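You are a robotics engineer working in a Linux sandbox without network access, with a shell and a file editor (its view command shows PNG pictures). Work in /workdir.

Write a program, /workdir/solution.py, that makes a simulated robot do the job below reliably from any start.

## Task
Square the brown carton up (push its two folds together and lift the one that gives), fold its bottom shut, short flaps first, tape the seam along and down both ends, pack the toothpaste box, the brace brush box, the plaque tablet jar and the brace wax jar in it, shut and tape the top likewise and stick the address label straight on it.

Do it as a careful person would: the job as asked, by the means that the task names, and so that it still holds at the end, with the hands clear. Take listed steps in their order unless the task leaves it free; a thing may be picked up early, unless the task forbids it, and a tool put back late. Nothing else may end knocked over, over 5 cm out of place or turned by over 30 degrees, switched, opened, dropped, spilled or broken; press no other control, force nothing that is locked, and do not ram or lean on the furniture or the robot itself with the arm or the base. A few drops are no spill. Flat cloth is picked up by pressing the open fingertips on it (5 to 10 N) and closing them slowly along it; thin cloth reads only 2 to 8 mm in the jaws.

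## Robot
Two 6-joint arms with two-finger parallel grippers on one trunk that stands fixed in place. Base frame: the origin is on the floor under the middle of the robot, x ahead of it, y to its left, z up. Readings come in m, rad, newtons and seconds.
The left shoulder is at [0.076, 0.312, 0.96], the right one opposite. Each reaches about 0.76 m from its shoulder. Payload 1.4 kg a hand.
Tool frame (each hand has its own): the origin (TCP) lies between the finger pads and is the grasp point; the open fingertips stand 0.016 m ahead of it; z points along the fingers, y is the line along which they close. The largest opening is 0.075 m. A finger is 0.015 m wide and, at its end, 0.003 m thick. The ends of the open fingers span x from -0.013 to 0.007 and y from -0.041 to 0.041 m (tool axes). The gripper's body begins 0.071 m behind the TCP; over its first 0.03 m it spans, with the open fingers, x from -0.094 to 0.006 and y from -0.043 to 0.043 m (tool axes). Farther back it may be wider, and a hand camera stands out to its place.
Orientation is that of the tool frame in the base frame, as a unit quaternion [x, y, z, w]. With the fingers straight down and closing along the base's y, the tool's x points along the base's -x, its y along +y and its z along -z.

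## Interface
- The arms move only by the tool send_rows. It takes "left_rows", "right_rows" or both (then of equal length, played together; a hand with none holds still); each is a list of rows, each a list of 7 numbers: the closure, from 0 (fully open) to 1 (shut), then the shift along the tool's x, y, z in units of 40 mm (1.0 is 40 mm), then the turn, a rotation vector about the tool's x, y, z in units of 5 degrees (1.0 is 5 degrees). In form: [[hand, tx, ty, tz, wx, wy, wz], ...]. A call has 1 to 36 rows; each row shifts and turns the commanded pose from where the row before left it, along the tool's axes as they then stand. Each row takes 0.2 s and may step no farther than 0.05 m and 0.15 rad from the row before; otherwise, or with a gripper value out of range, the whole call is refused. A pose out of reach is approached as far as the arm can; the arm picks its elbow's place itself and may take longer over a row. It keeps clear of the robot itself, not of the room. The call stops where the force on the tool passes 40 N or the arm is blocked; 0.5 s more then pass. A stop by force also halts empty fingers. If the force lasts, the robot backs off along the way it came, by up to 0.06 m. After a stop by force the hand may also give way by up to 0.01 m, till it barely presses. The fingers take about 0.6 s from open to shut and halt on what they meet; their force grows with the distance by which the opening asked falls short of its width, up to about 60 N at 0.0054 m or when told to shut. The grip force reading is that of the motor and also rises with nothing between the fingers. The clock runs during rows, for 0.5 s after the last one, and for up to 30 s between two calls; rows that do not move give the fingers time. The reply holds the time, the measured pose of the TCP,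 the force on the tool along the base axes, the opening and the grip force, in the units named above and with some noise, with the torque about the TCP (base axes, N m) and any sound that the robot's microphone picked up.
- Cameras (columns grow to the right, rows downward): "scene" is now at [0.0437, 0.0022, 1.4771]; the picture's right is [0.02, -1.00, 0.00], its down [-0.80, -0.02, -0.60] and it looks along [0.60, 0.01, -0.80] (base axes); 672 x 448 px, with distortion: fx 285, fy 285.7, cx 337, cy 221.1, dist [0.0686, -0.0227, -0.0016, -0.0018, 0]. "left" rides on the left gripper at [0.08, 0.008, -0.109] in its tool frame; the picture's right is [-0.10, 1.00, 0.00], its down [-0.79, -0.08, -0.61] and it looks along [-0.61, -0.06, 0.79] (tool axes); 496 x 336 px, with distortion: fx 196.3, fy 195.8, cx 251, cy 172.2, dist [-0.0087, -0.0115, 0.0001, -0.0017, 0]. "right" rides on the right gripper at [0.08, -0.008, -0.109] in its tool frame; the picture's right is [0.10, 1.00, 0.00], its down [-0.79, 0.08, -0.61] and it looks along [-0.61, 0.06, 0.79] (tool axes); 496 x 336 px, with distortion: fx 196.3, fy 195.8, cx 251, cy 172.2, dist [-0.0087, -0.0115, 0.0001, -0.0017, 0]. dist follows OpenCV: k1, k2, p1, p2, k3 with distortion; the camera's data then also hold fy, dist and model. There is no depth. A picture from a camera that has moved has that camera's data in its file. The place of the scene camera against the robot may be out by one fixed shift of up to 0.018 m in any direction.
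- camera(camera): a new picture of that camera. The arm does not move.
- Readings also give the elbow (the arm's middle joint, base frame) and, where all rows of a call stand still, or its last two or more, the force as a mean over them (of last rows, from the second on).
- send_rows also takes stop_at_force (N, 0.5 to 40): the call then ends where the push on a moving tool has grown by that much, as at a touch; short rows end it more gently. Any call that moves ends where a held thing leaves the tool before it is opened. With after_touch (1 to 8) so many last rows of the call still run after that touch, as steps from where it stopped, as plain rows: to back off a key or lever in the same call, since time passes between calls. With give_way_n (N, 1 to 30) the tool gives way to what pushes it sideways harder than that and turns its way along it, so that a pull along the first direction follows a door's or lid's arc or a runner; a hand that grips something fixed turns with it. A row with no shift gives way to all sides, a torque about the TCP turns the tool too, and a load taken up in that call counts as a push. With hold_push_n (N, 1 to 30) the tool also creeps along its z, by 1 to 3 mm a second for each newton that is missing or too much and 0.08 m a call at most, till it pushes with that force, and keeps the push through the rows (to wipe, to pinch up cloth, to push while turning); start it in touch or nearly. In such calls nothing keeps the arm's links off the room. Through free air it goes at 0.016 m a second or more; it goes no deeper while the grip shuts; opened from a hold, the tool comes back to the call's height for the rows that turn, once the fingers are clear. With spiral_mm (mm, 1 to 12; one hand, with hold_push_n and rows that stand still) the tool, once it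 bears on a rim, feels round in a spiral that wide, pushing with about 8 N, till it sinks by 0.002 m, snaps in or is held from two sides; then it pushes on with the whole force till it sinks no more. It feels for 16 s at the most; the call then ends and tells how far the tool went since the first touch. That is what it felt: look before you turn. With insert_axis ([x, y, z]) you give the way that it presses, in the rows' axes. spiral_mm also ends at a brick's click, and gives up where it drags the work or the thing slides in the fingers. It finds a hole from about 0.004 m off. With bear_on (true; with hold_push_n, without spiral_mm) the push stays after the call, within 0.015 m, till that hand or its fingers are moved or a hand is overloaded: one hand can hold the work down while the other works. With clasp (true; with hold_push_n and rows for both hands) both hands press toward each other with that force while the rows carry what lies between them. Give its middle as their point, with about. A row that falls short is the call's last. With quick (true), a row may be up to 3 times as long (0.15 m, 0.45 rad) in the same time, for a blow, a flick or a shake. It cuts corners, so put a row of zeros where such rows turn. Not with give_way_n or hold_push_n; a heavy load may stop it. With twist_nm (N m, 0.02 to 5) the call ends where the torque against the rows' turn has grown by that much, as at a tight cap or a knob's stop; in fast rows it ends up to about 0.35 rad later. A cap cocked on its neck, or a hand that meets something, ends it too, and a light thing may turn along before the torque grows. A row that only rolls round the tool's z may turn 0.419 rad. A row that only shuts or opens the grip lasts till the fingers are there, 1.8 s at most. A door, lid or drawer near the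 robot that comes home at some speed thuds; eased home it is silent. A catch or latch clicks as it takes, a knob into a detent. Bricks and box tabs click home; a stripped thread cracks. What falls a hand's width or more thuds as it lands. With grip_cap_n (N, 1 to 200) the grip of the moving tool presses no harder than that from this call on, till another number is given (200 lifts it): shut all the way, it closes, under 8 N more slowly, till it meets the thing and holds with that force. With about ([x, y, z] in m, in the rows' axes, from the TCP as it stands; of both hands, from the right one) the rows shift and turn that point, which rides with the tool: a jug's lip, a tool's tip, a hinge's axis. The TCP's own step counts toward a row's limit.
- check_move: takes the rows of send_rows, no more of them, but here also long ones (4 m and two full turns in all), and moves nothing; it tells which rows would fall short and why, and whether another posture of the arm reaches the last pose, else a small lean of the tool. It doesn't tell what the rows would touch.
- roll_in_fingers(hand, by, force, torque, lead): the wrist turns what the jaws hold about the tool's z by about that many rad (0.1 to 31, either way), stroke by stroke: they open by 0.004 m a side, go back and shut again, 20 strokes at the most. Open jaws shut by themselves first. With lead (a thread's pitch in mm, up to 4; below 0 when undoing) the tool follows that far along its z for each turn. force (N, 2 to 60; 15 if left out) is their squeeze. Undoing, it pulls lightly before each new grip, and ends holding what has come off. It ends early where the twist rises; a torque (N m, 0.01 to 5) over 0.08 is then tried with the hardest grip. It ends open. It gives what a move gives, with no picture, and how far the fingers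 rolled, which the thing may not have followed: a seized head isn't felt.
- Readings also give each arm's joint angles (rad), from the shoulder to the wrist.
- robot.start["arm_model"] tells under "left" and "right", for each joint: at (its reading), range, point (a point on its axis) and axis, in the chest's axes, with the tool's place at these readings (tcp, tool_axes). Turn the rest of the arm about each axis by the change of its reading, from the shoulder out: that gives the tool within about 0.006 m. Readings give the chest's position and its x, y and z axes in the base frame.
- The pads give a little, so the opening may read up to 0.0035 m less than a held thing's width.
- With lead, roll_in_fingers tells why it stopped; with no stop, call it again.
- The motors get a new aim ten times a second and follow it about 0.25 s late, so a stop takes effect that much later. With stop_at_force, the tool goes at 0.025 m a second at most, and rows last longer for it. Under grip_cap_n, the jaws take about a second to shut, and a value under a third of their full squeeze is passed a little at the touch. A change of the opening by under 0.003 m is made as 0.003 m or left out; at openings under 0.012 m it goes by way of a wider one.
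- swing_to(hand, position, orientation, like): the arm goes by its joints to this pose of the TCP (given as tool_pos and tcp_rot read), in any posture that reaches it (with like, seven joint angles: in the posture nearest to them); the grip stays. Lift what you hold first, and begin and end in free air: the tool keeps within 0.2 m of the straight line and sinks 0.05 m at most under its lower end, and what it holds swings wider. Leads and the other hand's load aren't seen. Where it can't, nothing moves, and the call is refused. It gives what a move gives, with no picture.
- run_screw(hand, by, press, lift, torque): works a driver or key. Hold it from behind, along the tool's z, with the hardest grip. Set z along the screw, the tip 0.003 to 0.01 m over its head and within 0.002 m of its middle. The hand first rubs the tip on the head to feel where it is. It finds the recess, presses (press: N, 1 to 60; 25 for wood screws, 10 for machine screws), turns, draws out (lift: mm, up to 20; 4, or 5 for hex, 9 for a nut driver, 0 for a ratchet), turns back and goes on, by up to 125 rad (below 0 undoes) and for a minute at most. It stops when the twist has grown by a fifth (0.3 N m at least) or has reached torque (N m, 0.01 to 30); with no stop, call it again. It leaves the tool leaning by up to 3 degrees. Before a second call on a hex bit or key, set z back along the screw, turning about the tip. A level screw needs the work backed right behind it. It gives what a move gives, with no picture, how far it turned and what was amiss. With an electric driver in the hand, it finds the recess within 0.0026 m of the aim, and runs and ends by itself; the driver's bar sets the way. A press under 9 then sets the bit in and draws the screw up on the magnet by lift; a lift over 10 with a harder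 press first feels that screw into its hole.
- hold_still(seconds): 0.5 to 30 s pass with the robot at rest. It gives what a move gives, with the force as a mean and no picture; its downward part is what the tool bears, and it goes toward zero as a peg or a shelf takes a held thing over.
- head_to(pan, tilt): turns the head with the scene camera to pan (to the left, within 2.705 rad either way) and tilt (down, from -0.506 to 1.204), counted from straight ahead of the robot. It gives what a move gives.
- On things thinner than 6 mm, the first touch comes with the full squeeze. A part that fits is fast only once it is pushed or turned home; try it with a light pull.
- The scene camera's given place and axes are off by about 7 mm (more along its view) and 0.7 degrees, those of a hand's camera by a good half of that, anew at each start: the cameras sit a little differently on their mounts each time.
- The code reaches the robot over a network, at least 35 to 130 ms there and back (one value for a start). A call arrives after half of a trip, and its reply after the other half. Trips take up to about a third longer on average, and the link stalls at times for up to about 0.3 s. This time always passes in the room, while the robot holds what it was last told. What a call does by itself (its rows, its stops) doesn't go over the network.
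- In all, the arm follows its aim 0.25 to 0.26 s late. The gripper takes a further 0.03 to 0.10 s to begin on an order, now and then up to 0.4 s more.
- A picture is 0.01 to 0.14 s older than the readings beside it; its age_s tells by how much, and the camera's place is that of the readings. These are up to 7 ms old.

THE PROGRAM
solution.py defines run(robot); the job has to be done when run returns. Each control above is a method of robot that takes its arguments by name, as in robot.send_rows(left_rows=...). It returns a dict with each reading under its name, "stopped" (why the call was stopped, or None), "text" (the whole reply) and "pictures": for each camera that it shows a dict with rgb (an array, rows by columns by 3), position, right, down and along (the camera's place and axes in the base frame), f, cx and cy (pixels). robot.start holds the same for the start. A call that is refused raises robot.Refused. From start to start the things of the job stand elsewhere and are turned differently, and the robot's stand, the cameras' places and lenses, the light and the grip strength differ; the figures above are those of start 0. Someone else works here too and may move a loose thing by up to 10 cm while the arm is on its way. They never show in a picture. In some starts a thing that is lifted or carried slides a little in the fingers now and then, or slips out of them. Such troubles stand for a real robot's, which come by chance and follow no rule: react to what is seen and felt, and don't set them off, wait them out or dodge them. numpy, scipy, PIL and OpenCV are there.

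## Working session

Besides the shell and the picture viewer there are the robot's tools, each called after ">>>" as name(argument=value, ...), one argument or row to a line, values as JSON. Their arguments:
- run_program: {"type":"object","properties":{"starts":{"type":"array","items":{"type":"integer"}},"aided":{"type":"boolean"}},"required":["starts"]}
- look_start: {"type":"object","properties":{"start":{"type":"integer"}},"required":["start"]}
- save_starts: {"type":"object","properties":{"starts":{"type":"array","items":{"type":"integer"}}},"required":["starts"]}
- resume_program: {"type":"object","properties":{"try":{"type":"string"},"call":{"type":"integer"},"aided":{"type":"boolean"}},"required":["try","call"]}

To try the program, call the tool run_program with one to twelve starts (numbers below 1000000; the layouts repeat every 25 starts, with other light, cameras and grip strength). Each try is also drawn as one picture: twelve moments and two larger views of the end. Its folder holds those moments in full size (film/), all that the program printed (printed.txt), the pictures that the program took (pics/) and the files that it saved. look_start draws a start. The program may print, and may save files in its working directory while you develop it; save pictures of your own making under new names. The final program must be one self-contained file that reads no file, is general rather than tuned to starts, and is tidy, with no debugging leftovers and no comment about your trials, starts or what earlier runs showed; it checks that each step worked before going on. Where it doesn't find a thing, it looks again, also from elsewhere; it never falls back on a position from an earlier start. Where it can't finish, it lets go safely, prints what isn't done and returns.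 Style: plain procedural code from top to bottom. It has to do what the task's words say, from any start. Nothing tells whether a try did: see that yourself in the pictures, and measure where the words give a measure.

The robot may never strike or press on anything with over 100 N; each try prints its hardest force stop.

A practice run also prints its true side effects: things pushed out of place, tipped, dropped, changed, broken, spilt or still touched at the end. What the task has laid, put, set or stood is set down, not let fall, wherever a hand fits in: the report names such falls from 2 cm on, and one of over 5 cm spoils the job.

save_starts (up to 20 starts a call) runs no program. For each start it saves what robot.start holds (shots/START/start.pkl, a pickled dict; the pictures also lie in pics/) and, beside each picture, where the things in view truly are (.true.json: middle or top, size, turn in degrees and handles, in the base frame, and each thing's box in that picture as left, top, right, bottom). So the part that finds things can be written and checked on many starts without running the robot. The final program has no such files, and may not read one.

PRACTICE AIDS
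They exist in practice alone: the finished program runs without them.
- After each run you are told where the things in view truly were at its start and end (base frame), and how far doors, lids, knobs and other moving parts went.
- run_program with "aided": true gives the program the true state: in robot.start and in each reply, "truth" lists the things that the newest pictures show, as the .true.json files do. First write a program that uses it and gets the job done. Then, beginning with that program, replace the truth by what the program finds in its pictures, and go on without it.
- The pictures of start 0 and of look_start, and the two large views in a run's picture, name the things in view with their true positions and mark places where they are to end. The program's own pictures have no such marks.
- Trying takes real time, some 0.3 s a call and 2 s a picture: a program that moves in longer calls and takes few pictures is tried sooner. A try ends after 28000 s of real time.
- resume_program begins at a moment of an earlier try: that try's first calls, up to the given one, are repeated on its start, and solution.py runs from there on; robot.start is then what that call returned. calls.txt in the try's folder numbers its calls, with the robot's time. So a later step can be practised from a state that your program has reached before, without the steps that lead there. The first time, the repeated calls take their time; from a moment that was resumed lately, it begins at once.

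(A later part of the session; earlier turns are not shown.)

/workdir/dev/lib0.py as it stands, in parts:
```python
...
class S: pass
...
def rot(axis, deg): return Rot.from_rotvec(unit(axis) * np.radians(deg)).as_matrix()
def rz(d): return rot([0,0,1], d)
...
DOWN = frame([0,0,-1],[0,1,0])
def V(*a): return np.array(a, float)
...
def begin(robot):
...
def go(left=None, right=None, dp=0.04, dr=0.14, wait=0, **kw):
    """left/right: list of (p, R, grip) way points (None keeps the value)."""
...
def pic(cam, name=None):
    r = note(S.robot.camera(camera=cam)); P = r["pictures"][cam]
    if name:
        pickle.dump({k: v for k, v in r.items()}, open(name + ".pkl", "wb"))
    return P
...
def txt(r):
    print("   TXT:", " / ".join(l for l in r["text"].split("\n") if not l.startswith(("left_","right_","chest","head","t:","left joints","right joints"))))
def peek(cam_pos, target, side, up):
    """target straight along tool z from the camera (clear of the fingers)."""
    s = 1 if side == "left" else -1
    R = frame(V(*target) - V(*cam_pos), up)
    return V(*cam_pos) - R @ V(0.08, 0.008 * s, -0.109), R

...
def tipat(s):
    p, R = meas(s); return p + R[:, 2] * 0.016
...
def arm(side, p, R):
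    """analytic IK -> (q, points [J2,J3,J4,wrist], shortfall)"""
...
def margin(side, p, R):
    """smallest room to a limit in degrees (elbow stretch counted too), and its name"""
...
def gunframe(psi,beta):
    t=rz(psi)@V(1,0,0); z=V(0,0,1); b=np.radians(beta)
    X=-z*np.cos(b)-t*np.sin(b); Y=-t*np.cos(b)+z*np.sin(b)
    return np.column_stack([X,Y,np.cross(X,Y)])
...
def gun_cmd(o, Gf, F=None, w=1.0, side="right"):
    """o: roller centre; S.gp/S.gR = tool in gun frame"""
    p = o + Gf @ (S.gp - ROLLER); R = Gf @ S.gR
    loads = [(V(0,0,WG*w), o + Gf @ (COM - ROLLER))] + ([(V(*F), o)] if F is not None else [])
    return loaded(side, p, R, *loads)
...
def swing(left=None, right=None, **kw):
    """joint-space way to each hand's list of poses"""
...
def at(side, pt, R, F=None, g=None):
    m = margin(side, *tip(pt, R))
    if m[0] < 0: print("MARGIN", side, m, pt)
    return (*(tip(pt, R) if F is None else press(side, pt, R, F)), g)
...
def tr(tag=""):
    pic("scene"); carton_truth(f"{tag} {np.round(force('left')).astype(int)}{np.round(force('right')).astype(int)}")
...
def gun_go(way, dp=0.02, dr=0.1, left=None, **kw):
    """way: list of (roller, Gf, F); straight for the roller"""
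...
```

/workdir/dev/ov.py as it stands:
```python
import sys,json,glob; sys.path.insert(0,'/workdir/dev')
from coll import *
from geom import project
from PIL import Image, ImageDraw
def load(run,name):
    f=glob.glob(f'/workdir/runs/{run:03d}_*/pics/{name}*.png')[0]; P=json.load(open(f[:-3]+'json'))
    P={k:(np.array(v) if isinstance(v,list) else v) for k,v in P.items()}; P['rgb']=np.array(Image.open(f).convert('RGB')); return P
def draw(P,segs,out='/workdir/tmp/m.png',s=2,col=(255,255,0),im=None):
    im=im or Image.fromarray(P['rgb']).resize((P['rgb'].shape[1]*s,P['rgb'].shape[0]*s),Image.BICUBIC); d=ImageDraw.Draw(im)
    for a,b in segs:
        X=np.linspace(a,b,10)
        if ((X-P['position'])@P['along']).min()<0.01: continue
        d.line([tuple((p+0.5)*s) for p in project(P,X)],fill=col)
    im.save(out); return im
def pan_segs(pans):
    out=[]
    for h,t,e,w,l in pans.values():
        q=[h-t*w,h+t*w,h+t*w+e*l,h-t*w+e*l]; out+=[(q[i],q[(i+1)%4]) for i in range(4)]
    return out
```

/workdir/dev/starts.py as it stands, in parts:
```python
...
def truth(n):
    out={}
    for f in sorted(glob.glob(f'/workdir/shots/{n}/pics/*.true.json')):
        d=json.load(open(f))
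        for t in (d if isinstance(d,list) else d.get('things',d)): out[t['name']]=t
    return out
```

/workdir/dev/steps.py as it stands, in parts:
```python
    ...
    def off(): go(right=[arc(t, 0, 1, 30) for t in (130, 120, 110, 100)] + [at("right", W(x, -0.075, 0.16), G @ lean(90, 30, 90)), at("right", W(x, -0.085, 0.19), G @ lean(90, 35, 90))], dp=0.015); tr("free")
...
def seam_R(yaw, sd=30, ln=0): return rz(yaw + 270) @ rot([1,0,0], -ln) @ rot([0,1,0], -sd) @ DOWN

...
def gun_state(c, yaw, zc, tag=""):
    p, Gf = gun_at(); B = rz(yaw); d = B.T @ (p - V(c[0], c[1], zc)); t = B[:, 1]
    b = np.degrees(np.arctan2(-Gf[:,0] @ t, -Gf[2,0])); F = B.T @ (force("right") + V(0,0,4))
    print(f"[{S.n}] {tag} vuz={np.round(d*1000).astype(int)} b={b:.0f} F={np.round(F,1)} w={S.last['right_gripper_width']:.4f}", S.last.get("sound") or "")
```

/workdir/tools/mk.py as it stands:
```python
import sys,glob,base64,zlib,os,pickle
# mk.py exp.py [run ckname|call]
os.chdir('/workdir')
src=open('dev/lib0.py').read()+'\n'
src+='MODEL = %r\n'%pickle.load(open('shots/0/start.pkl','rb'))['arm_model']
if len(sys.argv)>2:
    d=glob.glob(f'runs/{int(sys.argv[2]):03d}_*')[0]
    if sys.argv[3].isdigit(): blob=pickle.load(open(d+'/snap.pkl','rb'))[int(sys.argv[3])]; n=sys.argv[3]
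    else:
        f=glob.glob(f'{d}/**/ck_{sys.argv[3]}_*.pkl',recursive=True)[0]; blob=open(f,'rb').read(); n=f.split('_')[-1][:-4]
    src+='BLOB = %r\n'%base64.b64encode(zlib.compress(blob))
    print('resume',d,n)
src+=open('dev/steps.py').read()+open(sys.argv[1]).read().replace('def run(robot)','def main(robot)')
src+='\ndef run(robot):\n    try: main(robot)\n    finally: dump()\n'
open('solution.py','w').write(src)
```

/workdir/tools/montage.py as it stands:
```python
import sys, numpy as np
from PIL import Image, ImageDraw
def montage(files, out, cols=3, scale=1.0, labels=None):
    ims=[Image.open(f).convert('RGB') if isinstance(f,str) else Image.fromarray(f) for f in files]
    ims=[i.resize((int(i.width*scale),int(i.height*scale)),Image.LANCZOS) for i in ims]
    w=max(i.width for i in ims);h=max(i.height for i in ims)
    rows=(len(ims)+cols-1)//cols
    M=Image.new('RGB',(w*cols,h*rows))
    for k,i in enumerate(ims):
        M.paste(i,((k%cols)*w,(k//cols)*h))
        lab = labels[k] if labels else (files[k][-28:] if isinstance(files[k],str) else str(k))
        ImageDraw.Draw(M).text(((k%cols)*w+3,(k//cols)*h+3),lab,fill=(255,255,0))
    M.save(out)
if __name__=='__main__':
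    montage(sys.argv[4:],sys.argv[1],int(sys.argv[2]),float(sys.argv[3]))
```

View /workdir/tmp/m.png

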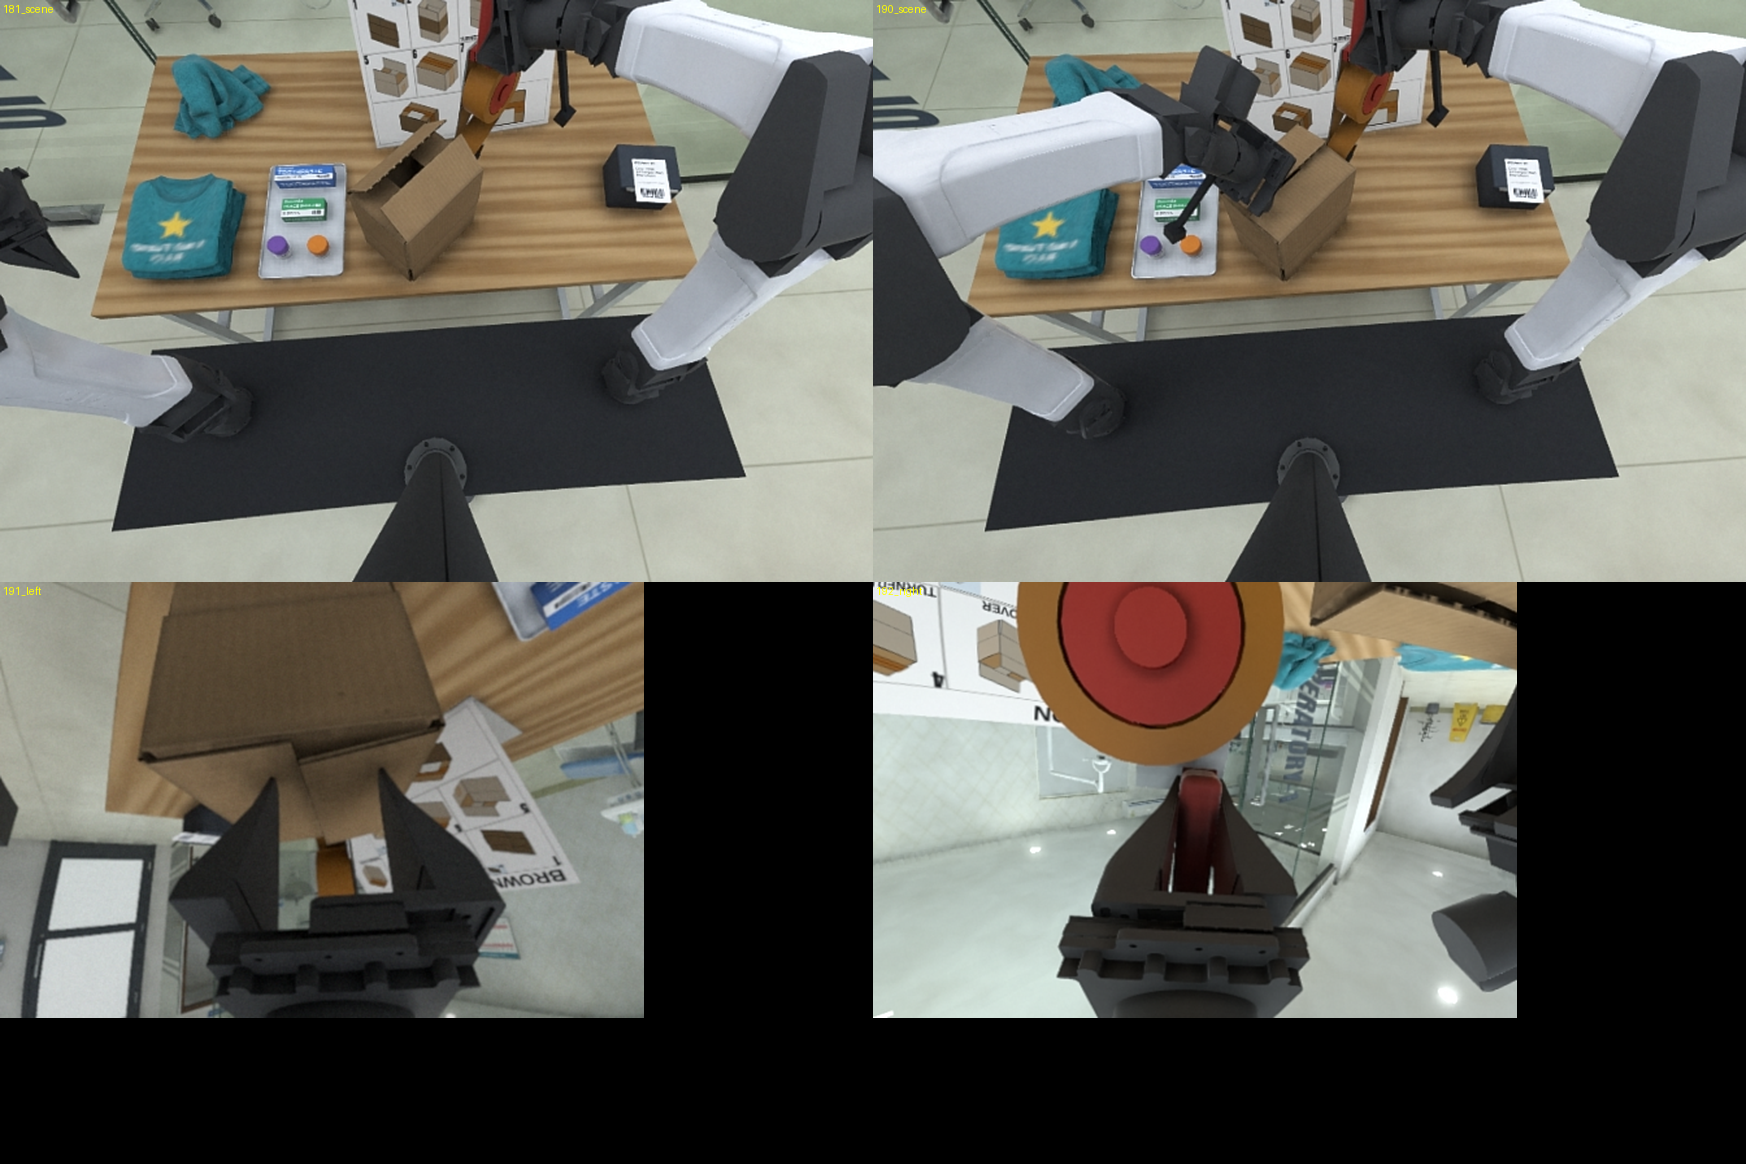

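```bash
cd /workdir
cat > dev/e1.py <<'EOF'
def run(robot):
    begin(robot); S.log=[]
    c=S.c; yaw=S.yaw; zc=0.9135; B=rz(yaw); U=lambda v,u,z: V(c[0],c[1],zc)+B@V(v,u,z)
    RL=seam_R(yaw,35)
    go(left=at("left",U(-0.012,0.065,0.04),RL),dp=0.015)
    go(left=[at("left",U(-0.012,0.065,z),RL,(0,0,-F)) for z,F in ((0.025,2),(0.012,8),(0.004,16))],dp=0.005); tr(f"straddle {np.round(1000*B.T@(tipat('left')-U(0,0,0)))}")
    v=-0.007; r=0.0125; e=-0.102
    G=lambda b: gunframe(yaw+90,b)
    def st(tag,rr): gun_state(c,yaw,zc,tag); print("    ",{k:x for k,x in rr.items() if k in ("sound","sounds")} or "", end=""); txt(rr)
    st("near",gun_go((U(v,e-r-0.006,-0.05),G(-8)),dp=0.01))
    st("press",gun_go([(U(v,e-r+0.003,-0.05),G(-8)),(U(v,e-r,-0.05),G(-8),B@V(0,5,0))],dp=0.004)); tr(); pic("right")
    st("up",gun_go((U(v,e-r,-0.005),G(-8),B@V(0,4,1.5)),dp=0.005)); tr(); pic("left")
    arc=[(U(v,e-r*np.cos(a),r*np.sin(a)),G(0),B@V(0,4*np.cos(a)+1.5*np.sin(a),-5*np.sin(a)+1.5*np.cos(a))) for a in np.radians([0,30,60,90])]
    st("edge",gun_go(arc,dp=0.005)); tr(); pic("left")
    for u in (-0.06,-0.02):
        st("top",gun_go((U(v,u,r),G(0),B@V(0,1.5,-6)),dp=0.006)); tr(); pic("left")
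    print([k for k in S.truth if "carton" not in k]); print(S.truth["red tape gun"])
EOF
python3 tools/mk.py dev/e1.py 43 145; tail -12 runs/043_start1/calls.txt
```

```text
resume runs/043_start1 145
143 221.3 s camera
144 224.8 s send_rows
145 224.9 s camera
146 226.4 s send_rows
147 228.0 s send_rows
148 228.2 s camera
149 230.6 s send_rows
150 230.7 s camera
151 233.4 s send_rows
152 233.5 s camera
153 233.7 s camera
154 233.8 s camera
```

>>> resume_program(
  try="runs/043_start1",
  call=145,
  aided=true,
)

```text
start 1: the program ran to its end; ended at 246 s after 19 calls; force stops 0; side effects: pk carton back bottom is still touched; pk carton front bottom is still touched; pk gun is still touched; picture: runs/044_start1/film.png
truly, at the start (base frame, m): brown carton middle [0.454, 0.01, 0.742], turned -90.0 degrees; toothpaste box middle [0.559, 0.249, 0.759], turned -91.0 degrees; brown carton inside top [0.409, 0.01, 0.813], turned -90.0 degrees; brace brush box middle [0.476, 0.251, 0.755], turned -91.0 degrees; plaque tablet jar middle [0.382, 0.292, 0.764], turned -91.0 degrees; brace wax jar middle [0.381, 0.214, 0.76], turned -91.0 degrees; address label middle [0.452, -0.475, 0.815], turned -99.0 degrees; folded teal t-shirt middle [0.444, 0.482, 0.792], turned -90.0 degrees; folded teal t-shirt middle [0.445, 0.483, 0.771], turned -89.0 degrees; label feeder middle [0.483, -0.479, 0.777], turned -99.0 degrees; folded teal t-shirt middle [0.449, 0.476, 0.75], turned -91.0 degrees; red tape gun middle [0.463, -0.299, 0.769], turned 2.0 degrees; brown carton back bottom flap middle [0.368, -0.13, 0.751], turned to 0.0 degrees (shut 90.0, open 0.0); white goods tray middle [0.461, 0.251, 0.745], turned -91.0 degrees; brown carton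 back wall middle [0.454, -0.13, 0.751], turned to 178.0 degrees (shut 90.0, open 0.0)
truly, at the end (base frame, m): brown carton middle [0.356, -0.041, 0.869], turned -46.0 degrees; toothpaste box middle [0.559, 0.249, 0.759], turned -91.0 degrees; brown carton inside top [0.405, 0.012, 0.913], turned -46.0 degrees; brace brush box middle [0.476, 0.251, 0.755], turned -91.0 degrees; plaque tablet jar middle [0.382, 0.292, 0.764], turned -91.0 degrees; brace wax jar middle [0.381, 0.214, 0.76], turned -91.0 degrees; address label middle [0.452, -0.475, 0.815], turned -99.0 degrees; brown carton left bottom flap middle [0.36, 0.056, 0.91], turned to 90.0 degrees (shut 90.0, open 0.0); red tape gun middle [0.491, -0.102, 1.041], turned -77.0 degrees; brown carton left wall middle [0.339, 0.08, 0.861], turned to 87.5 degrees (shut 90.0, open 0.0); brown carton front bottom flap middle [0.379, -0.013, 0.919], turned to 90.3 degrees (shut 90.0, open 0.0); brown carton back bottom flap middle [0.435, 0.033, 0.922], turned to 86.0 degrees (shut 90.0, open 0.0); brown carton back wall middle [0.463, 0.055, 0.869], turned to 92.5 degrees (shut 90.0, open 0.0); brown carton right bottom flap middle [0.454, -0.036, 0.92], turned to 90.0 degrees (shut 90.0, open 0.0); brown carton left top flap middle [0.343, 0.075, 0.778], turned to 0.0 degrees (shut 90.0, open 0.0); brown carton front top flap middle [0.362, -0.044, 0.783], turned to 3.0 degrees (shut 90.0, open 0.0)
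truly, parts that move: brown carton back bottom flap turns from 90 (shut) to 0 (open) degrees: 0 at the start, 0 to 90.3 on the way, 86 at the end; brown carton back wall turns from 90 (shut) to 0 (open) degrees: 178 at the start, 92.4 to 178 on the way, 92.5 at the end; brown carton front bottom flap turns from 90 (shut) to 0 (open) degrees: 59 at the start, 49 to 90.3 on the way, 90.3 at the end; brown carton left bottom flap turns from 90 (shut) to 0 (open) degrees: 89.3 at the start, 89.3 to 90 on the way, 90 at the end; brown carton left wall turns from 90 (shut) to 0 (open) degrees: 87.5 at the start, 87.4 to 87.6 on the way, 87.5 at the end; brown carton right bottom flap turns from 90 (shut) to 0 (open) degrees: 88.3 at the start, 88.3 to 90 on the way, 90 at the end; brown carton right wall turns from 90 (shut) to 0 (open) degrees: 87.5 at the start, 87.4 to 87.6 on the way, 87.4 at the end; brown carton front top flap turns from 90 (shut) to 0 (open) degrees: 0.8 at the start, 0.8 to 4.8 on the way, 3 at the end
[148] straddle [-11.  67.  11.] [ 0  1 19][ 0  1 -3] BBF=85 FBF=90 FTF=2 LBF=90 LW=87 RBF=90 |[364 -47 861] -46 90
[149] near vuz=[  -7 -118  -51] b=-8 F=[0.2 0.1 1.1] w=0.0218 
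        TXT: 
[150] press vuz=[  -8 -109  -51] b=-9 F=[-1.1 -4.3  0. ] w=0.0218 
        TXT: 
[151]  [ 0  0 20][ 2 -4 -4] BBF=85 FBF=90 LBF=90 LW=87 RBF=90 RW=87 |[364 -47 861] -46 90
[153] up vuz=[  -4 -110   -2] b=-8 F=[-0.8 -4.  -1.6] w=0.0218 
        TXT: heard: rip, rip
[154]  [ 0  1 19][ 2 -3 -6] BBF=85 FBF=90 FTF=2 LBF=90 LW=87 RBF=90 |[364 -47 862] -46 90
[156] edge vuz=[ -28 -110  -14] b=1 F=[-0.4 -2.4  0. ] w=0.0218 
        TXT: heard: rip
[157]  [ 1  2 18][ 1 -2 -4] BBF=86 FBF=90 FTF=3 LBF=90 LW=88 RBF=90 |[363 -48 861] -46 90
[159] top vuz=[ -34 -104  -21] b=5 F=[ 0.4 -6.6  0.4] w=0.0218 
        TXT: 
[160]  [ 0  1 19][ 5 -4 -4] BBF=86 FBF=90 FTF=3 LBF=90 LW=88 RBF=90 |[362 -47 862] -46 90
[162] top vuz=[-33 -90 -16] b=9 F=[ 0.1 -8.1  0.1] w=0.0218 
        TXT: 
[163]  [-2  4 22][ 6 -6 -4] BBF=86 FBF=90 FTF=3 LBF=90 LW=88 RBF=90 |[356 -41 869] -46 90
['toothpaste box', 'brace brush box', 'plaque tablet jar', 'brace wax jar', 'address label', 'red tape gun']
{'name': 'red tape gun', 'centre': [0.491, -0.102, 1.041], 'size': [0.307, 0.125, 0.058], 'yaw': -77.0, 'tilt': 84, 'foot_top_z': [0.875, 1.206], 'handles': [[0.475, -0.069, 1.128]]}
```

```bash
cd /workdir; python3 tools/last.py -k scene -c 3 -s 2.5 --crop 250,20,460,230 -i=-6,-5,-4,-3,-2,-1
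```

```text
/workdir/runs/044_start1 6
```

View /workdir/tmp/m.png

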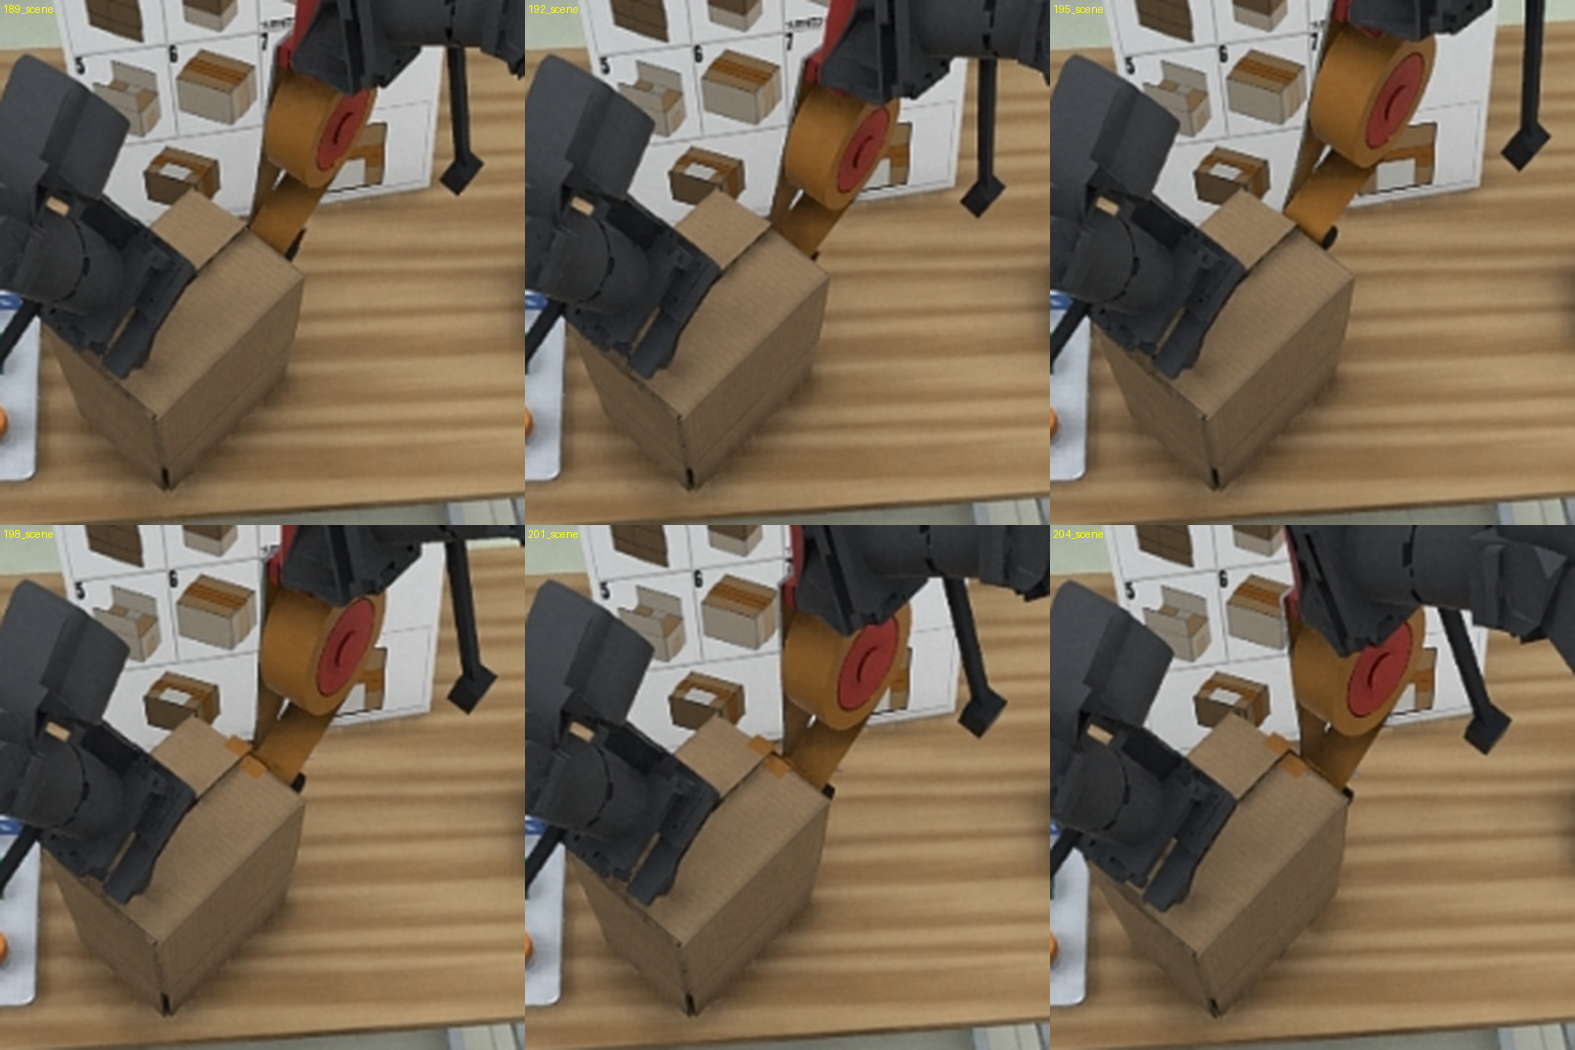

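```bash
cd /workdir
cat > dev/e1.py <<'EOF'
def run(robot):
    begin(robot); S.log=[]
    c=S.c; yaw=S.yaw; zc=0.9135; B=rz(yaw); U=lambda v,u,z: V(c[0],c[1],zc)+B@V(v,u,z)
    v=-0.005; r=0.0125; e=-0.098
    G=lambda b: gunframe(yaw+90,b)
    def st(tag,rr): gun_state(c,yaw,zc,tag+" "+"".join(l for l in rr["text"].split("\n") if "heard" in l))
    st("edge",gun_go([(U(v,e-r,0.008),G(-6),B@V(0,2,2)),(U(v,e-0.005,0.022),G(-3),B@V(0,1,1)),(U(v,e+0.012,0.022),G(0),B@V(0,1,0))],dp=0.005)); tr()
    st("down",gun_go([(U(v,e+0.012,0.014),G(0),B@V(0,1,0)),(U(v,e+0.012,0.016),G(0),B@V(0,1,-6))],dp=0.004)); tr(); pic("left")
    for u in (-0.05,-0.015):
        st("top",gun_go((U(v,u,0.016),G(0),B@V(0,1.5,-6)),dp=0.006)); tr(); pic("left")
    print(S.truth["red tape gun"])
    RL=seam_R(yaw,35)
    go(left=[at("left",U(-0.012,0.065,z),RL,(0,0,-F)) for z,F in ((0.008,8),(0.012,0),(0.05,0))],dp=0.008); tr("left off"); pic("left")
    go(left=at("left",U(0,0.16,0.09),RL)); tr("left away"); pic("left")
EOF
python3 tools/mk.py dev/e1.py 44 154
```

```text
resume runs/044_start1 154
```

>>> resume_program(
  try="runs/044_start1",
  call=154,
  aided=true,
)

```text
start 1: the program ran to its end; ended at 254 s after 17 calls; force stops 0; side effects: pk gun is still touched; picture: runs/045_start1/film.png
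truly, at the start (base frame, m): brown carton middle [0.454, 0.01, 0.742], turned -90.0 degrees; toothpaste box middle [0.559, 0.249, 0.759], turned -91.0 degrees; brown carton inside top [0.409, 0.01, 0.813], turned -90.0 degrees; brace brush box middle [0.476, 0.251, 0.755], turned -91.0 degrees; plaque tablet jar middle [0.382, 0.292, 0.764], turned -91.0 degrees; brace wax jar middle [0.381, 0.214, 0.76], turned -91.0 degrees; address label middle [0.452, -0.475, 0.815], turned -99.0 degrees; folded teal t-shirt middle [0.444, 0.482, 0.792], turned -90.0 degrees; folded teal t-shirt middle [0.445, 0.483, 0.771], turned -89.0 degrees; label feeder middle [0.483, -0.479, 0.777], turned -99.0 degrees; folded teal t-shirt middle [0.449, 0.476, 0.75], turned -91.0 degrees; red tape gun middle [0.463, -0.299, 0.769], turned 2.0 degrees; brown carton back bottom flap middle [0.368, -0.13, 0.751], turned to 0.0 degrees (shut 90.0, open 0.0); white goods tray middle [0.461, 0.251, 0.745], turned -91.0 degrees; brown carton back wall middle [0.454, -0.13, 0.751], turned to 178.0 degrees (shut 90.0, open 0.0)
truly, at the end (base frame, m): brown carton middle [0.363, -0.048, 0.861], turned -46.0 degrees; toothpaste box middle [0.559, 0.249, 0.759], turned -91.0 degrees; brown carton inside top [0.415, 0.002, 0.906], turned -46.0 degrees; brace brush box middle [0.476, 0.251, 0.755], turned -91.0 degrees; plaque tablet jar middle [0.382, 0.292, 0.764], turned -91.0 degrees; brace wax jar middle [0.381, 0.214, 0.76], turned -91.0 degrees; address label middle [0.452, -0.475, 0.815], turned -99.0 degrees; red tape gun middle [0.459, -0.039, 1.067], turned 172.0 degrees; brown carton left bottom flap middle [0.37, 0.046, 0.908], turned to 90.1 degrees (shut 90.0, open 0.0);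 brown carton left wall middle [0.346, 0.073, 0.861], turned to 87.4 degrees (shut 90.0, open 0.0); brown carton right bottom flap middle [0.464, -0.046, 0.908], turned to 90.0 degrees (shut 90.0, open 0.0); brown carton back bottom flap middle [0.445, 0.023, 0.912], turned to 90.3 degrees (shut 90.0, open 0.0); brown carton front bottom flap middle [0.389, -0.023, 0.912], turned to 90.3 degrees (shut 90.0, open 0.0); brown carton back wall middle [0.47, 0.048, 0.861], turned to 92.6 degrees (shut 90.0, open 0.0); brown carton left top flap middle [0.346, 0.073, 0.779], turned to 0.0 degrees (shut 90.0, open 0.0); brown carton back top flap middle [0.471, 0.048, 0.775], turned to -0.5 degrees (shut 90.0, open 0.0)
truly, parts that move: brown carton back bottom flap turns from 90 (shut) to 0 (open) degrees: 0 at the start, 0 to 90.4 on the way, 90.3 at the end; brown carton back wall turns from 90 (shut) to 0 (open) degrees: 178 at the start, 92.5 to 178 on the way, 92.6 at the end; brown carton left bottom flap turns from 90 (shut) to 0 (open) degrees: 89.3 at the start, 89.3 to 90.1 on the way, 90.1 at the end; brown carton front bottom flap turns from 90 (shut) to 0 (open) degrees: 49 at the start, 49 to 90.3 on the way, 90.3 at the end; brown carton left wall turns from 90 (shut) to 0 (open) degrees: 87.5 at the start, 87.4 to 87.5 on the way, 87.4 at the end; brown carton right bottom flap turns from 90 (shut) to 0 (open) degrees: 88.5 at the start, 88.5 to 90.1 on the way, 90 at the end; brown carton right wall turns from 90 (shut) to 0 (open) degrees: 87.5 at the start, 87.4 to 87.5 on the way, 87.4 at the end; brown carton left top flap turns from 90 (shut) to 0 (open) degrees: 0 at the start, 0 to 0 on the way, 0 at the end
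[155] edge  vuz=[ -4 -71  23] b=-2 F=[ 2.6 -1.9  2. ] w=0.0218 
[156]  [ 1  1 18][ 3  0 -2] BBF=85 FBF=90 FTF=2 LBF=90 LW=87 RBF=90 |[364 -47 861] -46 90
[157] down heard: rip vuz=[ -9 -70  15] b=-2 F=[-0.9  0.8  4.7] w=0.0218 
[158]  [ 0  1 17][-1  0  1] BBF=90 FBF=90 FTF=3 LBF=90 LW=87 RBF=90 |[363 -48 861] -46 90
[160] top heard: rip vuz=[ -6 -34  16] b=-2 F=[ 0.8 -1.3  6. ] w=0.0218 
[161]  [ 1  1 19][2 0 2] BBF=90 FBF=90 FTF=3 LBF=90 LW=87 RBF=90 |[363 -48 861] -46 90
[163] top heard: rip vuz=[-6  1 17] b=-2 F=[ 0.5 -1.8  6.3] w=0.0218 
[164]  [ 0  1 19][ 2 -1  2] BBF=90 FBF=90 FTF=3 LBF=90 LW=87 RBF=90 |[363 -48 861] -46 90
{'name': 'red tape gun', 'centre': [0.459, -0.039, 1.067], 'size': [0.307, 0.125, 0.058], 'yaw': -176.0, 'tilt': 90, 'foot_top_z': [0.913, 1.221], 'handles': [[0.446, -0.027, 1.16]]}
[167] left off [ 0 -1  0][1 0 2] BBF=90 FBF=90 LBF=90 LW=87 RBF=90 RW=87 |[363 -48 861] -46 90
[170] left away [1 0 1][0 0 2] BBF=90 FBF=90 LBF=90 LW=87 RBF=90 RW=87 |[363 -48 861] -46 90
```

```bash
cd /workdir; python3 tools/last.py -k scene -c 3 -s 2.5 --crop 250,20,460,230 -i=-6,-5,-4,-3,-2,-1
```

```text
/workdir/runs/045_start1 6
```

View /workdir/tmp/m.png

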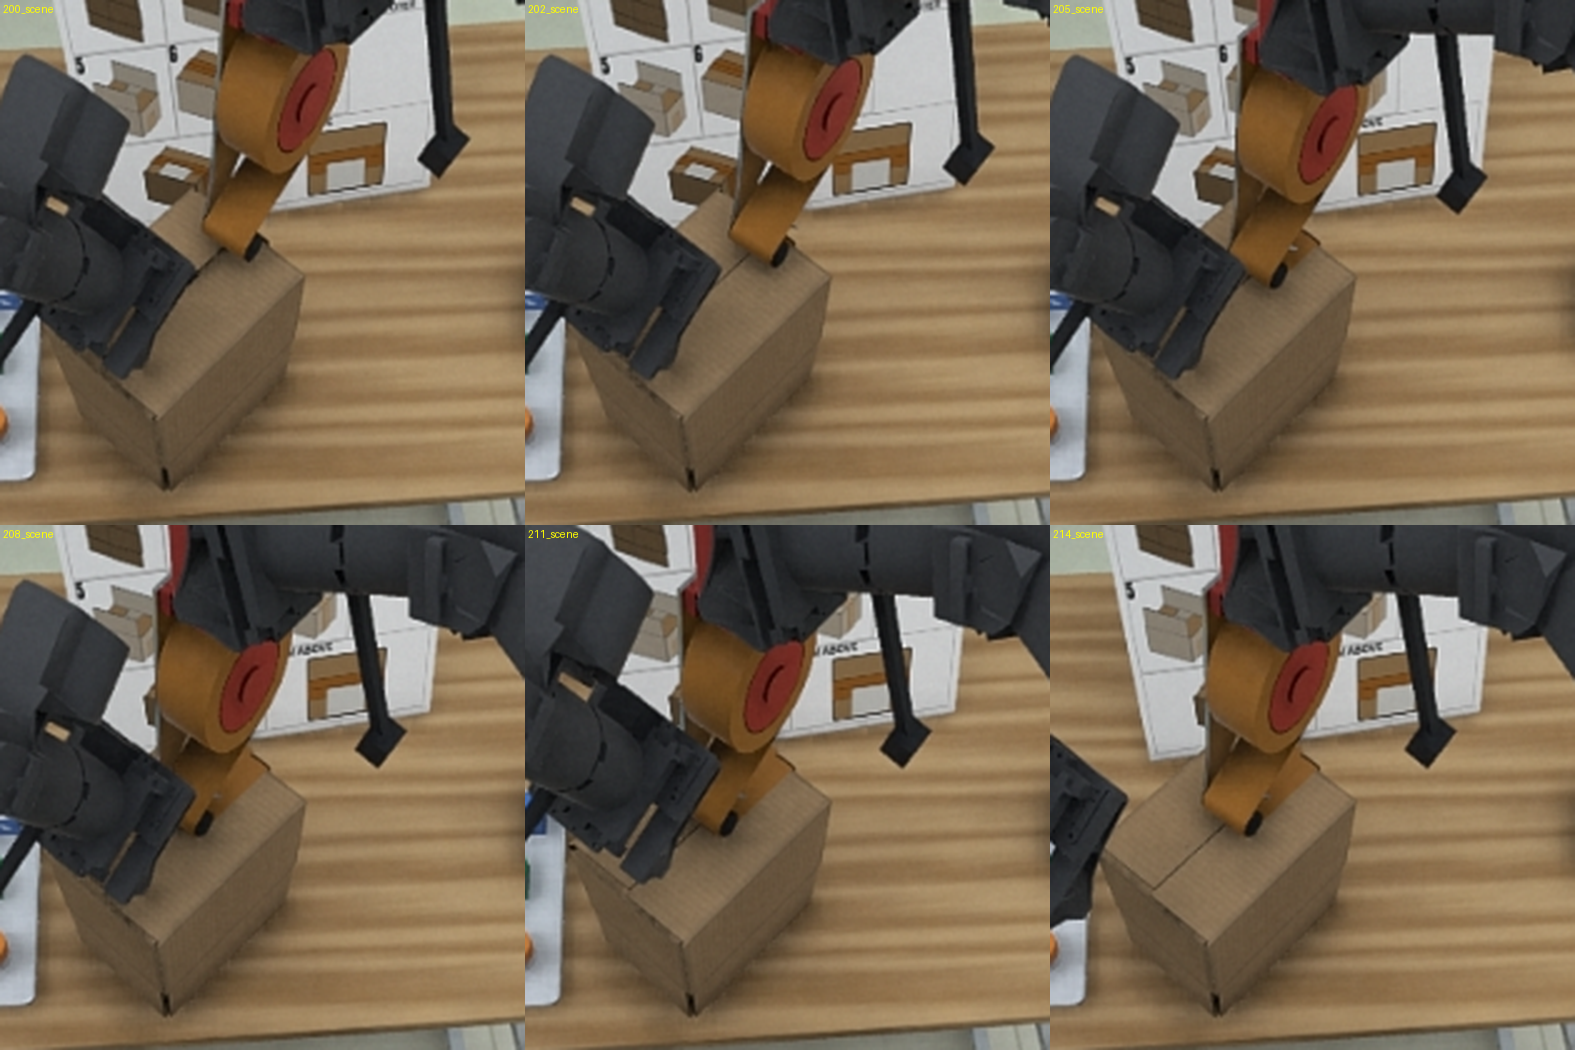

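```bash
cd /workdir
python3 - <<'EOF'
import sys; sys.path.insert(0,'/workdir/dev')
from ov import *
exec(open('dev/steps.py').read())
S.gp = V(-0.045, -0.018, -0.002); S.gR = rot([0,1,0], -20) @ DOWN @ rz(180)
for c,yaw in ((V(0.416,0.003,0),44),(V(0.416,-0.05,0),44),(V(0.46,-0.05,0),55),(V(0.46,0.0,0),30)):
  zc=0.9135; U=lambda v,u,z: V(c[0],c[1],zc)+rz(yaw)@V(v,u,z); print(c,yaw)
  for u,z,b in ((-0.115,-0.06,-8),(0.09,0.016,20),(0.115,0,45),(0.115,-0.05,45),(0.115,-0.05,25),(0.14,-0.05,10)):
    G=gunframe(yaw+90,b); p,R=gun_cmd(U(0,u,z),G,w=0); q,pts,_=arm("right",p,R)
    print("  ",u,z,b,margin("right",p,R),"wrist",pts[3],"J4",pts[2],"end",U(0,u,z)+G@(V(-0.153,-0.018,0)-ROLLER))
EOF
```

```text
[0.416 0.003 0.   ] 44
   -0.115 -0.06 -8 (np.float64(54.178968263871226), 'J5') wrist [ 0.445 -0.228  1.131] J4 [ 0.379 -0.24   1.161] end [ 0.546 -0.132  1.14 ]
   0.09 0.016 20 (np.float64(61.21014445976831), 'J5') wrist [0.207 0.019 1.208] J4 [ 0.178 -0.043  1.234] end [0.305 0.118 1.217]
   0.115 0 45 (np.float64(36.90622610873633), 'J5') wrist [0.112 0.117 1.137] J4 [0.104 0.05  1.166] end [0.207 0.219 1.144]
   0.115 -0.05 45 (np.float64(36.906226108736305), 'J5') wrist [0.112 0.117 1.087] J4 [0.104 0.05  1.116] end [0.207 0.219 1.094]
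   0.115 -0.05 25 (np.float64(52.99130548069222), 'J5') wrist [0.173 0.055 1.135] J4 [ 0.152 -0.011  1.163] end [0.27  0.154 1.143]
   0.14 -0.05 10 (np.float64(63.66644679219782), 'J3') wrist [0.206 0.02  1.149] J4 [ 0.178 -0.043  1.176] end [0.305 0.118 1.159]
[ 0.416 -0.05   0.   ] 44
   -0.115 -0.06 -8 (np.float64(47.15986690961567), 'J5') wrist [ 0.445 -0.281  1.131] J4 [ 0.379 -0.284  1.164] end [ 0.546 -0.185  1.14 ]
   0.09 0.016 20 (np.float64(65.11233810440771), 'J5') wrist [ 0.207 -0.034  1.208] J4 [ 0.173 -0.094  1.233] end [0.305 0.065 1.217]
   0.115 0 45 (np.float64(37.85088636431837), 'J5') wrist [0.112 0.064 1.137] J4 [ 0.102 -0.004  1.165] end [0.207 0.166 1.144]
   0.115 -0.05 45 (np.float64(37.8508863643184), 'J5') wrist [0.112 0.064 1.087] J4 [ 0.102 -0.004  1.115] end [0.207 0.166 1.094]
   0.115 -0.05 25 (np.float64(54.52308165850055), 'J3') wrist [0.173 0.002 1.135] J4 [ 0.149 -0.063  1.162] end [0.27  0.101 1.143]
   0.14 -0.05 10 (np.float64(53.469490551780794), 'J3') wrist [ 0.206 -0.033  1.149] J4 [ 0.173 -0.094  1.175] end [0.305 0.065 1.159]
[ 0.46 -0.05  0.  ] 55
   -0.115 -0.06 -8 (np.float64(38.11161098984274), 'J5') wrist [ 0.533 -0.271  1.131] J4 [ 0.47  -0.275  1.169] end [ 0.614 -0.158  1.14 ]
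   0.09 0.016 20 (np.float64(63.806516369398004), 'J3') wrist [ 0.251 -0.074  1.208] J4 [ 0.206 -0.127  1.231] end [0.329 0.042 1.217]
   0.115 0 45 (np.float64(52.008239624646976), 'J3') wrist [0.14  0.004 1.137] J4 [ 0.122 -0.064  1.159] end [0.214 0.122 1.144]
   0.115 -0.05 45 (np.float64(43.87297581386219), 'J3') wrist [0.14  0.004 1.087] J4 [ 0.122 -0.064  1.109] end [0.214 0.122 1.094]
   0.115 -0.05 25 (np.float64(48.343018616164606), 'J3') wrist [ 0.211 -0.046  1.135] J4 [ 0.175 -0.106  1.158] end [0.288 0.071 1.143]
   0.14 -0.05 10 (np.float64(51.51478303419843), 'J3') wrist [ 0.251 -0.074  1.149] J4 [ 0.206 -0.127  1.174] end [0.329 0.042 1.159]
[0.46 0.   0.  ] 30
   -0.115 -0.06 -8 (np.float64(66.78851011632075), 'J3') wrist [ 0.433 -0.231  1.131] J4 [ 0.365 -0.243  1.157] end [ 0.554 -0.162  1.14 ]
   0.09 0.016 20 (np.float64(51.99908529187018), 'J5') wrist [0.261 0.066 1.208] J4 [0.228 0.007 1.237] end [0.38  0.139 1.217]
   0.115 0 45 (np.float64(31.62708674558013), 'J5') wrist [0.193 0.184 1.137] J4 [0.175 0.12  1.169] end [0.31  0.26  1.144]
   0.115 -0.05 45 (np.float64(31.627086745580105), 'J5') wrist [0.193 0.184 1.087] J4 [0.175 0.12  1.119] end [0.31  0.26  1.094]
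   0.115 -0.05 25 (np.float64(45.382827344496114), 'J5') wrist [0.236 0.109 1.135] J4 [0.21  0.047 1.166] end [0.355 0.182 1.143]
   0.14 -0.05 10 (np.float64(55.33783360314283), 'J5') wrist [0.261 0.067 1.149] J4 [0.228 0.008 1.179] end [0.38  0.138 1.159]
```

```bash
cd /workdir && cat > dev/e1.py <<'EOF'
def run(robot):
    begin(robot); S.log=[]
    c=S.c; yaw=S.yaw; zc=0.9135; B=rz(yaw); U=lambda v,u,z: V(c[0],c[1],zc)+B@V(v,u,z)
    v=-0.005; r=0.0125; e=0.105
    G=lambda b: gunframe(yaw+90,b)
    def st(tag,rr): gun_state(c,yaw,zc,tag+" "+"".join(l for l in rr["text"].split("\n") if "heard" in l))
    p,R=peek(V(0.44,0.28,0.96),V(0.36,0.06,0.84),"left",[1,0,0]); print(margin("left",p,R))
    p,R=max(((peek(V(0.42,0.30,0.95),V(0.36,0.06,0.84),"left",rz(a)@V(1,0,0.3))) for a in range(0,360,30)),key=lambda x:margin("left",*x)[0]); print(margin("left",p,R))
    swing(left=(p,R,0)); pic("left")
    st("top",gun_go([(U(v,0.0,0.016),G(0),B@V(0,0,-6)),(U(v,0.085,0.016),G(35),B@V(0,0,-5))],dp=0.006,dr=0.05)); tr(); pic("left")
    st("edge",gun_go([(U(v,0.095,0.012),G(40),B@V(0,0,-2)),(U(v,e+0.008,0.008),G(42)),(U(v,e+r,-0.005),G(42))],dp=0.004)); tr(); pic("left")
    st("down",gun_go([(U(v,e+r-0.002,-0.03),G(42))],dp=0.004)); tr(); pic("left")
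    st("down",gun_go([(U(v,e+r-0.004,-0.055),G(42))],dp=0.004)); tr(); pic("left")
    for b in (32,22,10):
        st("cut",gun_go([(U(v,e+r+(42-b)*0.0004,-0.055),G(b))],dp=0.004,dr=0.04)); tr(); pic("left")
    st("away",gun_go([(U(v,e+r+0.06,-0.055),G(10))],dp=0.006,dr=0.04)); tr(); pic("left")
EOF
python3 tools/mk.py dev/e1.py 45 171
```

```text
resume runs/045_start1 171
```

>>> resume_program(
  try="runs/045_start1",
  call=171,
  aided=true,
)

```text
start 1: the program ran to its end; ended at 282 s after 26 calls; force stops 0; side effects: pk gun is still touched; club pile is still touched; picture: runs/046_start1/film.png
truly, at the start (base frame, m): brown carton middle [0.454, 0.01, 0.742], turned -90.0 degrees; toothpaste box middle [0.559, 0.249, 0.759], turned -91.0 degrees; brown carton inside top [0.409, 0.01, 0.813], turned -90.0 degrees; brace brush box middle [0.476, 0.251, 0.755], turned -91.0 degrees; plaque tablet jar middle [0.382, 0.292, 0.764], turned -91.0 degrees; brace wax jar middle [0.381, 0.214, 0.76], turned -91.0 degrees; address label middle [0.452, -0.475, 0.815], turned -99.0 degrees; folded teal t-shirt middle [0.444, 0.482, 0.792], turned -90.0 degrees; folded teal t-shirt middle [0.445, 0.483, 0.771], turned -89.0 degrees; label feeder middle [0.483, -0.479, 0.777], turned -99.0 degrees; folded teal t-shirt middle [0.449, 0.476, 0.75], turned -91.0 degrees; red tape gun middle [0.463, -0.299, 0.769], turned 2.0 degrees; brown carton back bottom flap middle [0.368, -0.13, 0.751], turned to 0.0 degrees (shut 90.0, open 0.0); white goods tray middle [0.461, 0.251, 0.745], turned -91.0 degrees; brown carton back wall middle [0.454, -0.13, 0.751], turned to 178.0 degrees (shut 90.0, open 0.0)
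truly, at the end (base frame, m): brown carton middle [0.385, -0.068, 0.861], turned -44.0 degrees; toothpaste box middle [0.559, 0.249, 0.759], turned -91.0 degrees; brown carton inside top [0.436, -0.017, 0.906], turned -44.0 degrees; brace brush box middle [0.476, 0.251, 0.755], turned -91.0 degrees; plaque tablet jar middle [0.381, 0.292, 0.764], turned -90.0 degrees; brace wax jar middle [0.381, 0.214, 0.76], turned -91.0 degrees; address label middle [0.452, -0.475, 0.815], turned -99.0 degrees; red tape gun middle [0.317, 0.11, 0.999], turned -46.0 degrees; white goods tray middle [0.461, 0.251, 0.745], turned -91.0 degrees; brown carton left wall middle [0.365, 0.052, 0.861], turned to 87.4 degrees (shut 90.0, open 0.0); brown carton left top flap middle [0.365, 0.052, 0.779], turned to 0.0 degrees (shut 90.0, open 0.0); brown carton front bottom flap middle [0.41, -0.043, 0.912], turned to 90.3 degrees (shut 90.0, open 0.0); brown carton back wall middle [0.49, 0.03, 0.861], turned to 92.6 degrees (shut 90.0, open 0.0); brown carton back bottom flap middle [0.465, 0.005, 0.912], turned to 90.3 degrees (shut 90.0, open 0.0); brown carton back top flap middle [0.49, 0.03, 0.775], turned to 0.9 degrees (shut 90.0, open 0.0); folded teal t-shirt middle [0.445, 0.488, 0.791], turned -90.0 degrees
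truly, parts that move: brown carton back bottom flap turns from 90 (shut) to 0 (open) degrees: 0 at the start, 0 to 90.4 on the way, 90.3 at the end; brown carton back wall turns from 90 (shut) to 0 (open) degrees: 178 at the start, 92.6 to 178 on the way, 92.6 at the end; brown carton left bottom flap turns from 90 (shut) to 0 (open) degrees: 90 at the start, 90 to 90.1 on the way, 90 at the end; brown carton left wall turns from 90 (shut) to 0 (open) degrees: 87.4 at the start, 87.4 to 87.4 on the way, 87.4 at the end; brown carton front bottom flap turns from 90 (shut) to 0 (open) degrees: 90.3 at the start, 90.3 to 90.3 on the way, 90.3 at the end; brown carton right bottom flap turns from 90 (shut) to 0 (open) degrees: 90 at the start, 90 to 90.1 on the way, 90 at the end; brown carton left top flap turns from 90 (shut) to 0 (open) degrees: 0 at the start, 0 to 0 on the way, 0 at the end; brown carton front top flap turns from 90 (shut) to 0 (open) degrees: 1.7 at the start, 1.7 to 3.1 on the way, 3.1 at the end
(np.float64(-13.041962933034048), 'J4')
(np.float64(11.363630186463435), 'J4')
[174] top heard: rip, rip, rip vuz=[-8 83 14] b=36 F=[-0.6 -0.5  3.7] w=0.0218 
[175]  [0 0 2][ 0 -1  0] BBF=90 FBF=90 LBF=90 LW=87 |[365 -47 861] -46 90
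[177] edge  vuz=[ -3 120  -1] b=42 F=[ 0.4 -0.3  0.1] w=0.0218 
[178]  [-1 -1  1][ 0  0 -4] BBF=90 FBF=90 LBF=90 LW=87 |[370 -53 861] -45 90
[180] down  vuz=[ -3 119 -27] b=42 F=[-0.4  1.   0.5] w=0.0218 
[181]  [ 0 -1  1][-1  0 -4] BBF=90 FBF=90 LBF=90 LW=87 |[370 -53 861] -45 90
[183] down  vuz=[ -3 119 -52] b=42 F=[-0.9  0.5  0.3] w=0.0218 
[184]  [0 0 1][-1  0 -4] BBF=90 FBF=90 LBF=90 LW=87 |[370 -53 861] -45 90
[186] cut  vuz=[ -3 126 -57] b=32 F=[1.2 0.8 0.8] w=0.0218 
[187]  [ 0 -1  2][ 0  1 -3] BBF=90 FBF=90 LBF=90 LW=87 |[370 -53 861] -45 90
[189] cut  vuz=[  1 134 -53] b=22 F=[0.6 0.5 0.1] w=0.0218 
[190]  [ 0 -1  0][ 0  1 -4] BBF=90 FBF=90 LW=87 RBF=90 |[371 -54 861] -45 90
[192] cut heard: snap vuz=[  1 138 -51] b=10 F=[2.7 1.7 1.3] w=0.0218 
[193]  [ 0 -2  1][ 1  3 -3] BBF=90 FBF=90 LW=87 RBF=90 |[385 -68 861] -44 90
[195] away  vuz=[ -3 179 -55] b=10 F=[-2.5 -1.4 -1.6] w=0.0218 
[196]  [ 0 -1  0][-1 -3 -6] BBF=90 FBF=90 LW=87 |[385 -68 861] -44 90
```

```bash
cd /workdir; python3 tools/last.py -k left -c 3 -s 1.2 -i=-9,-8,-7,-6,-5,-4,-3,-2,-1
```

```text
/workdir/runs/046_start1 9
```

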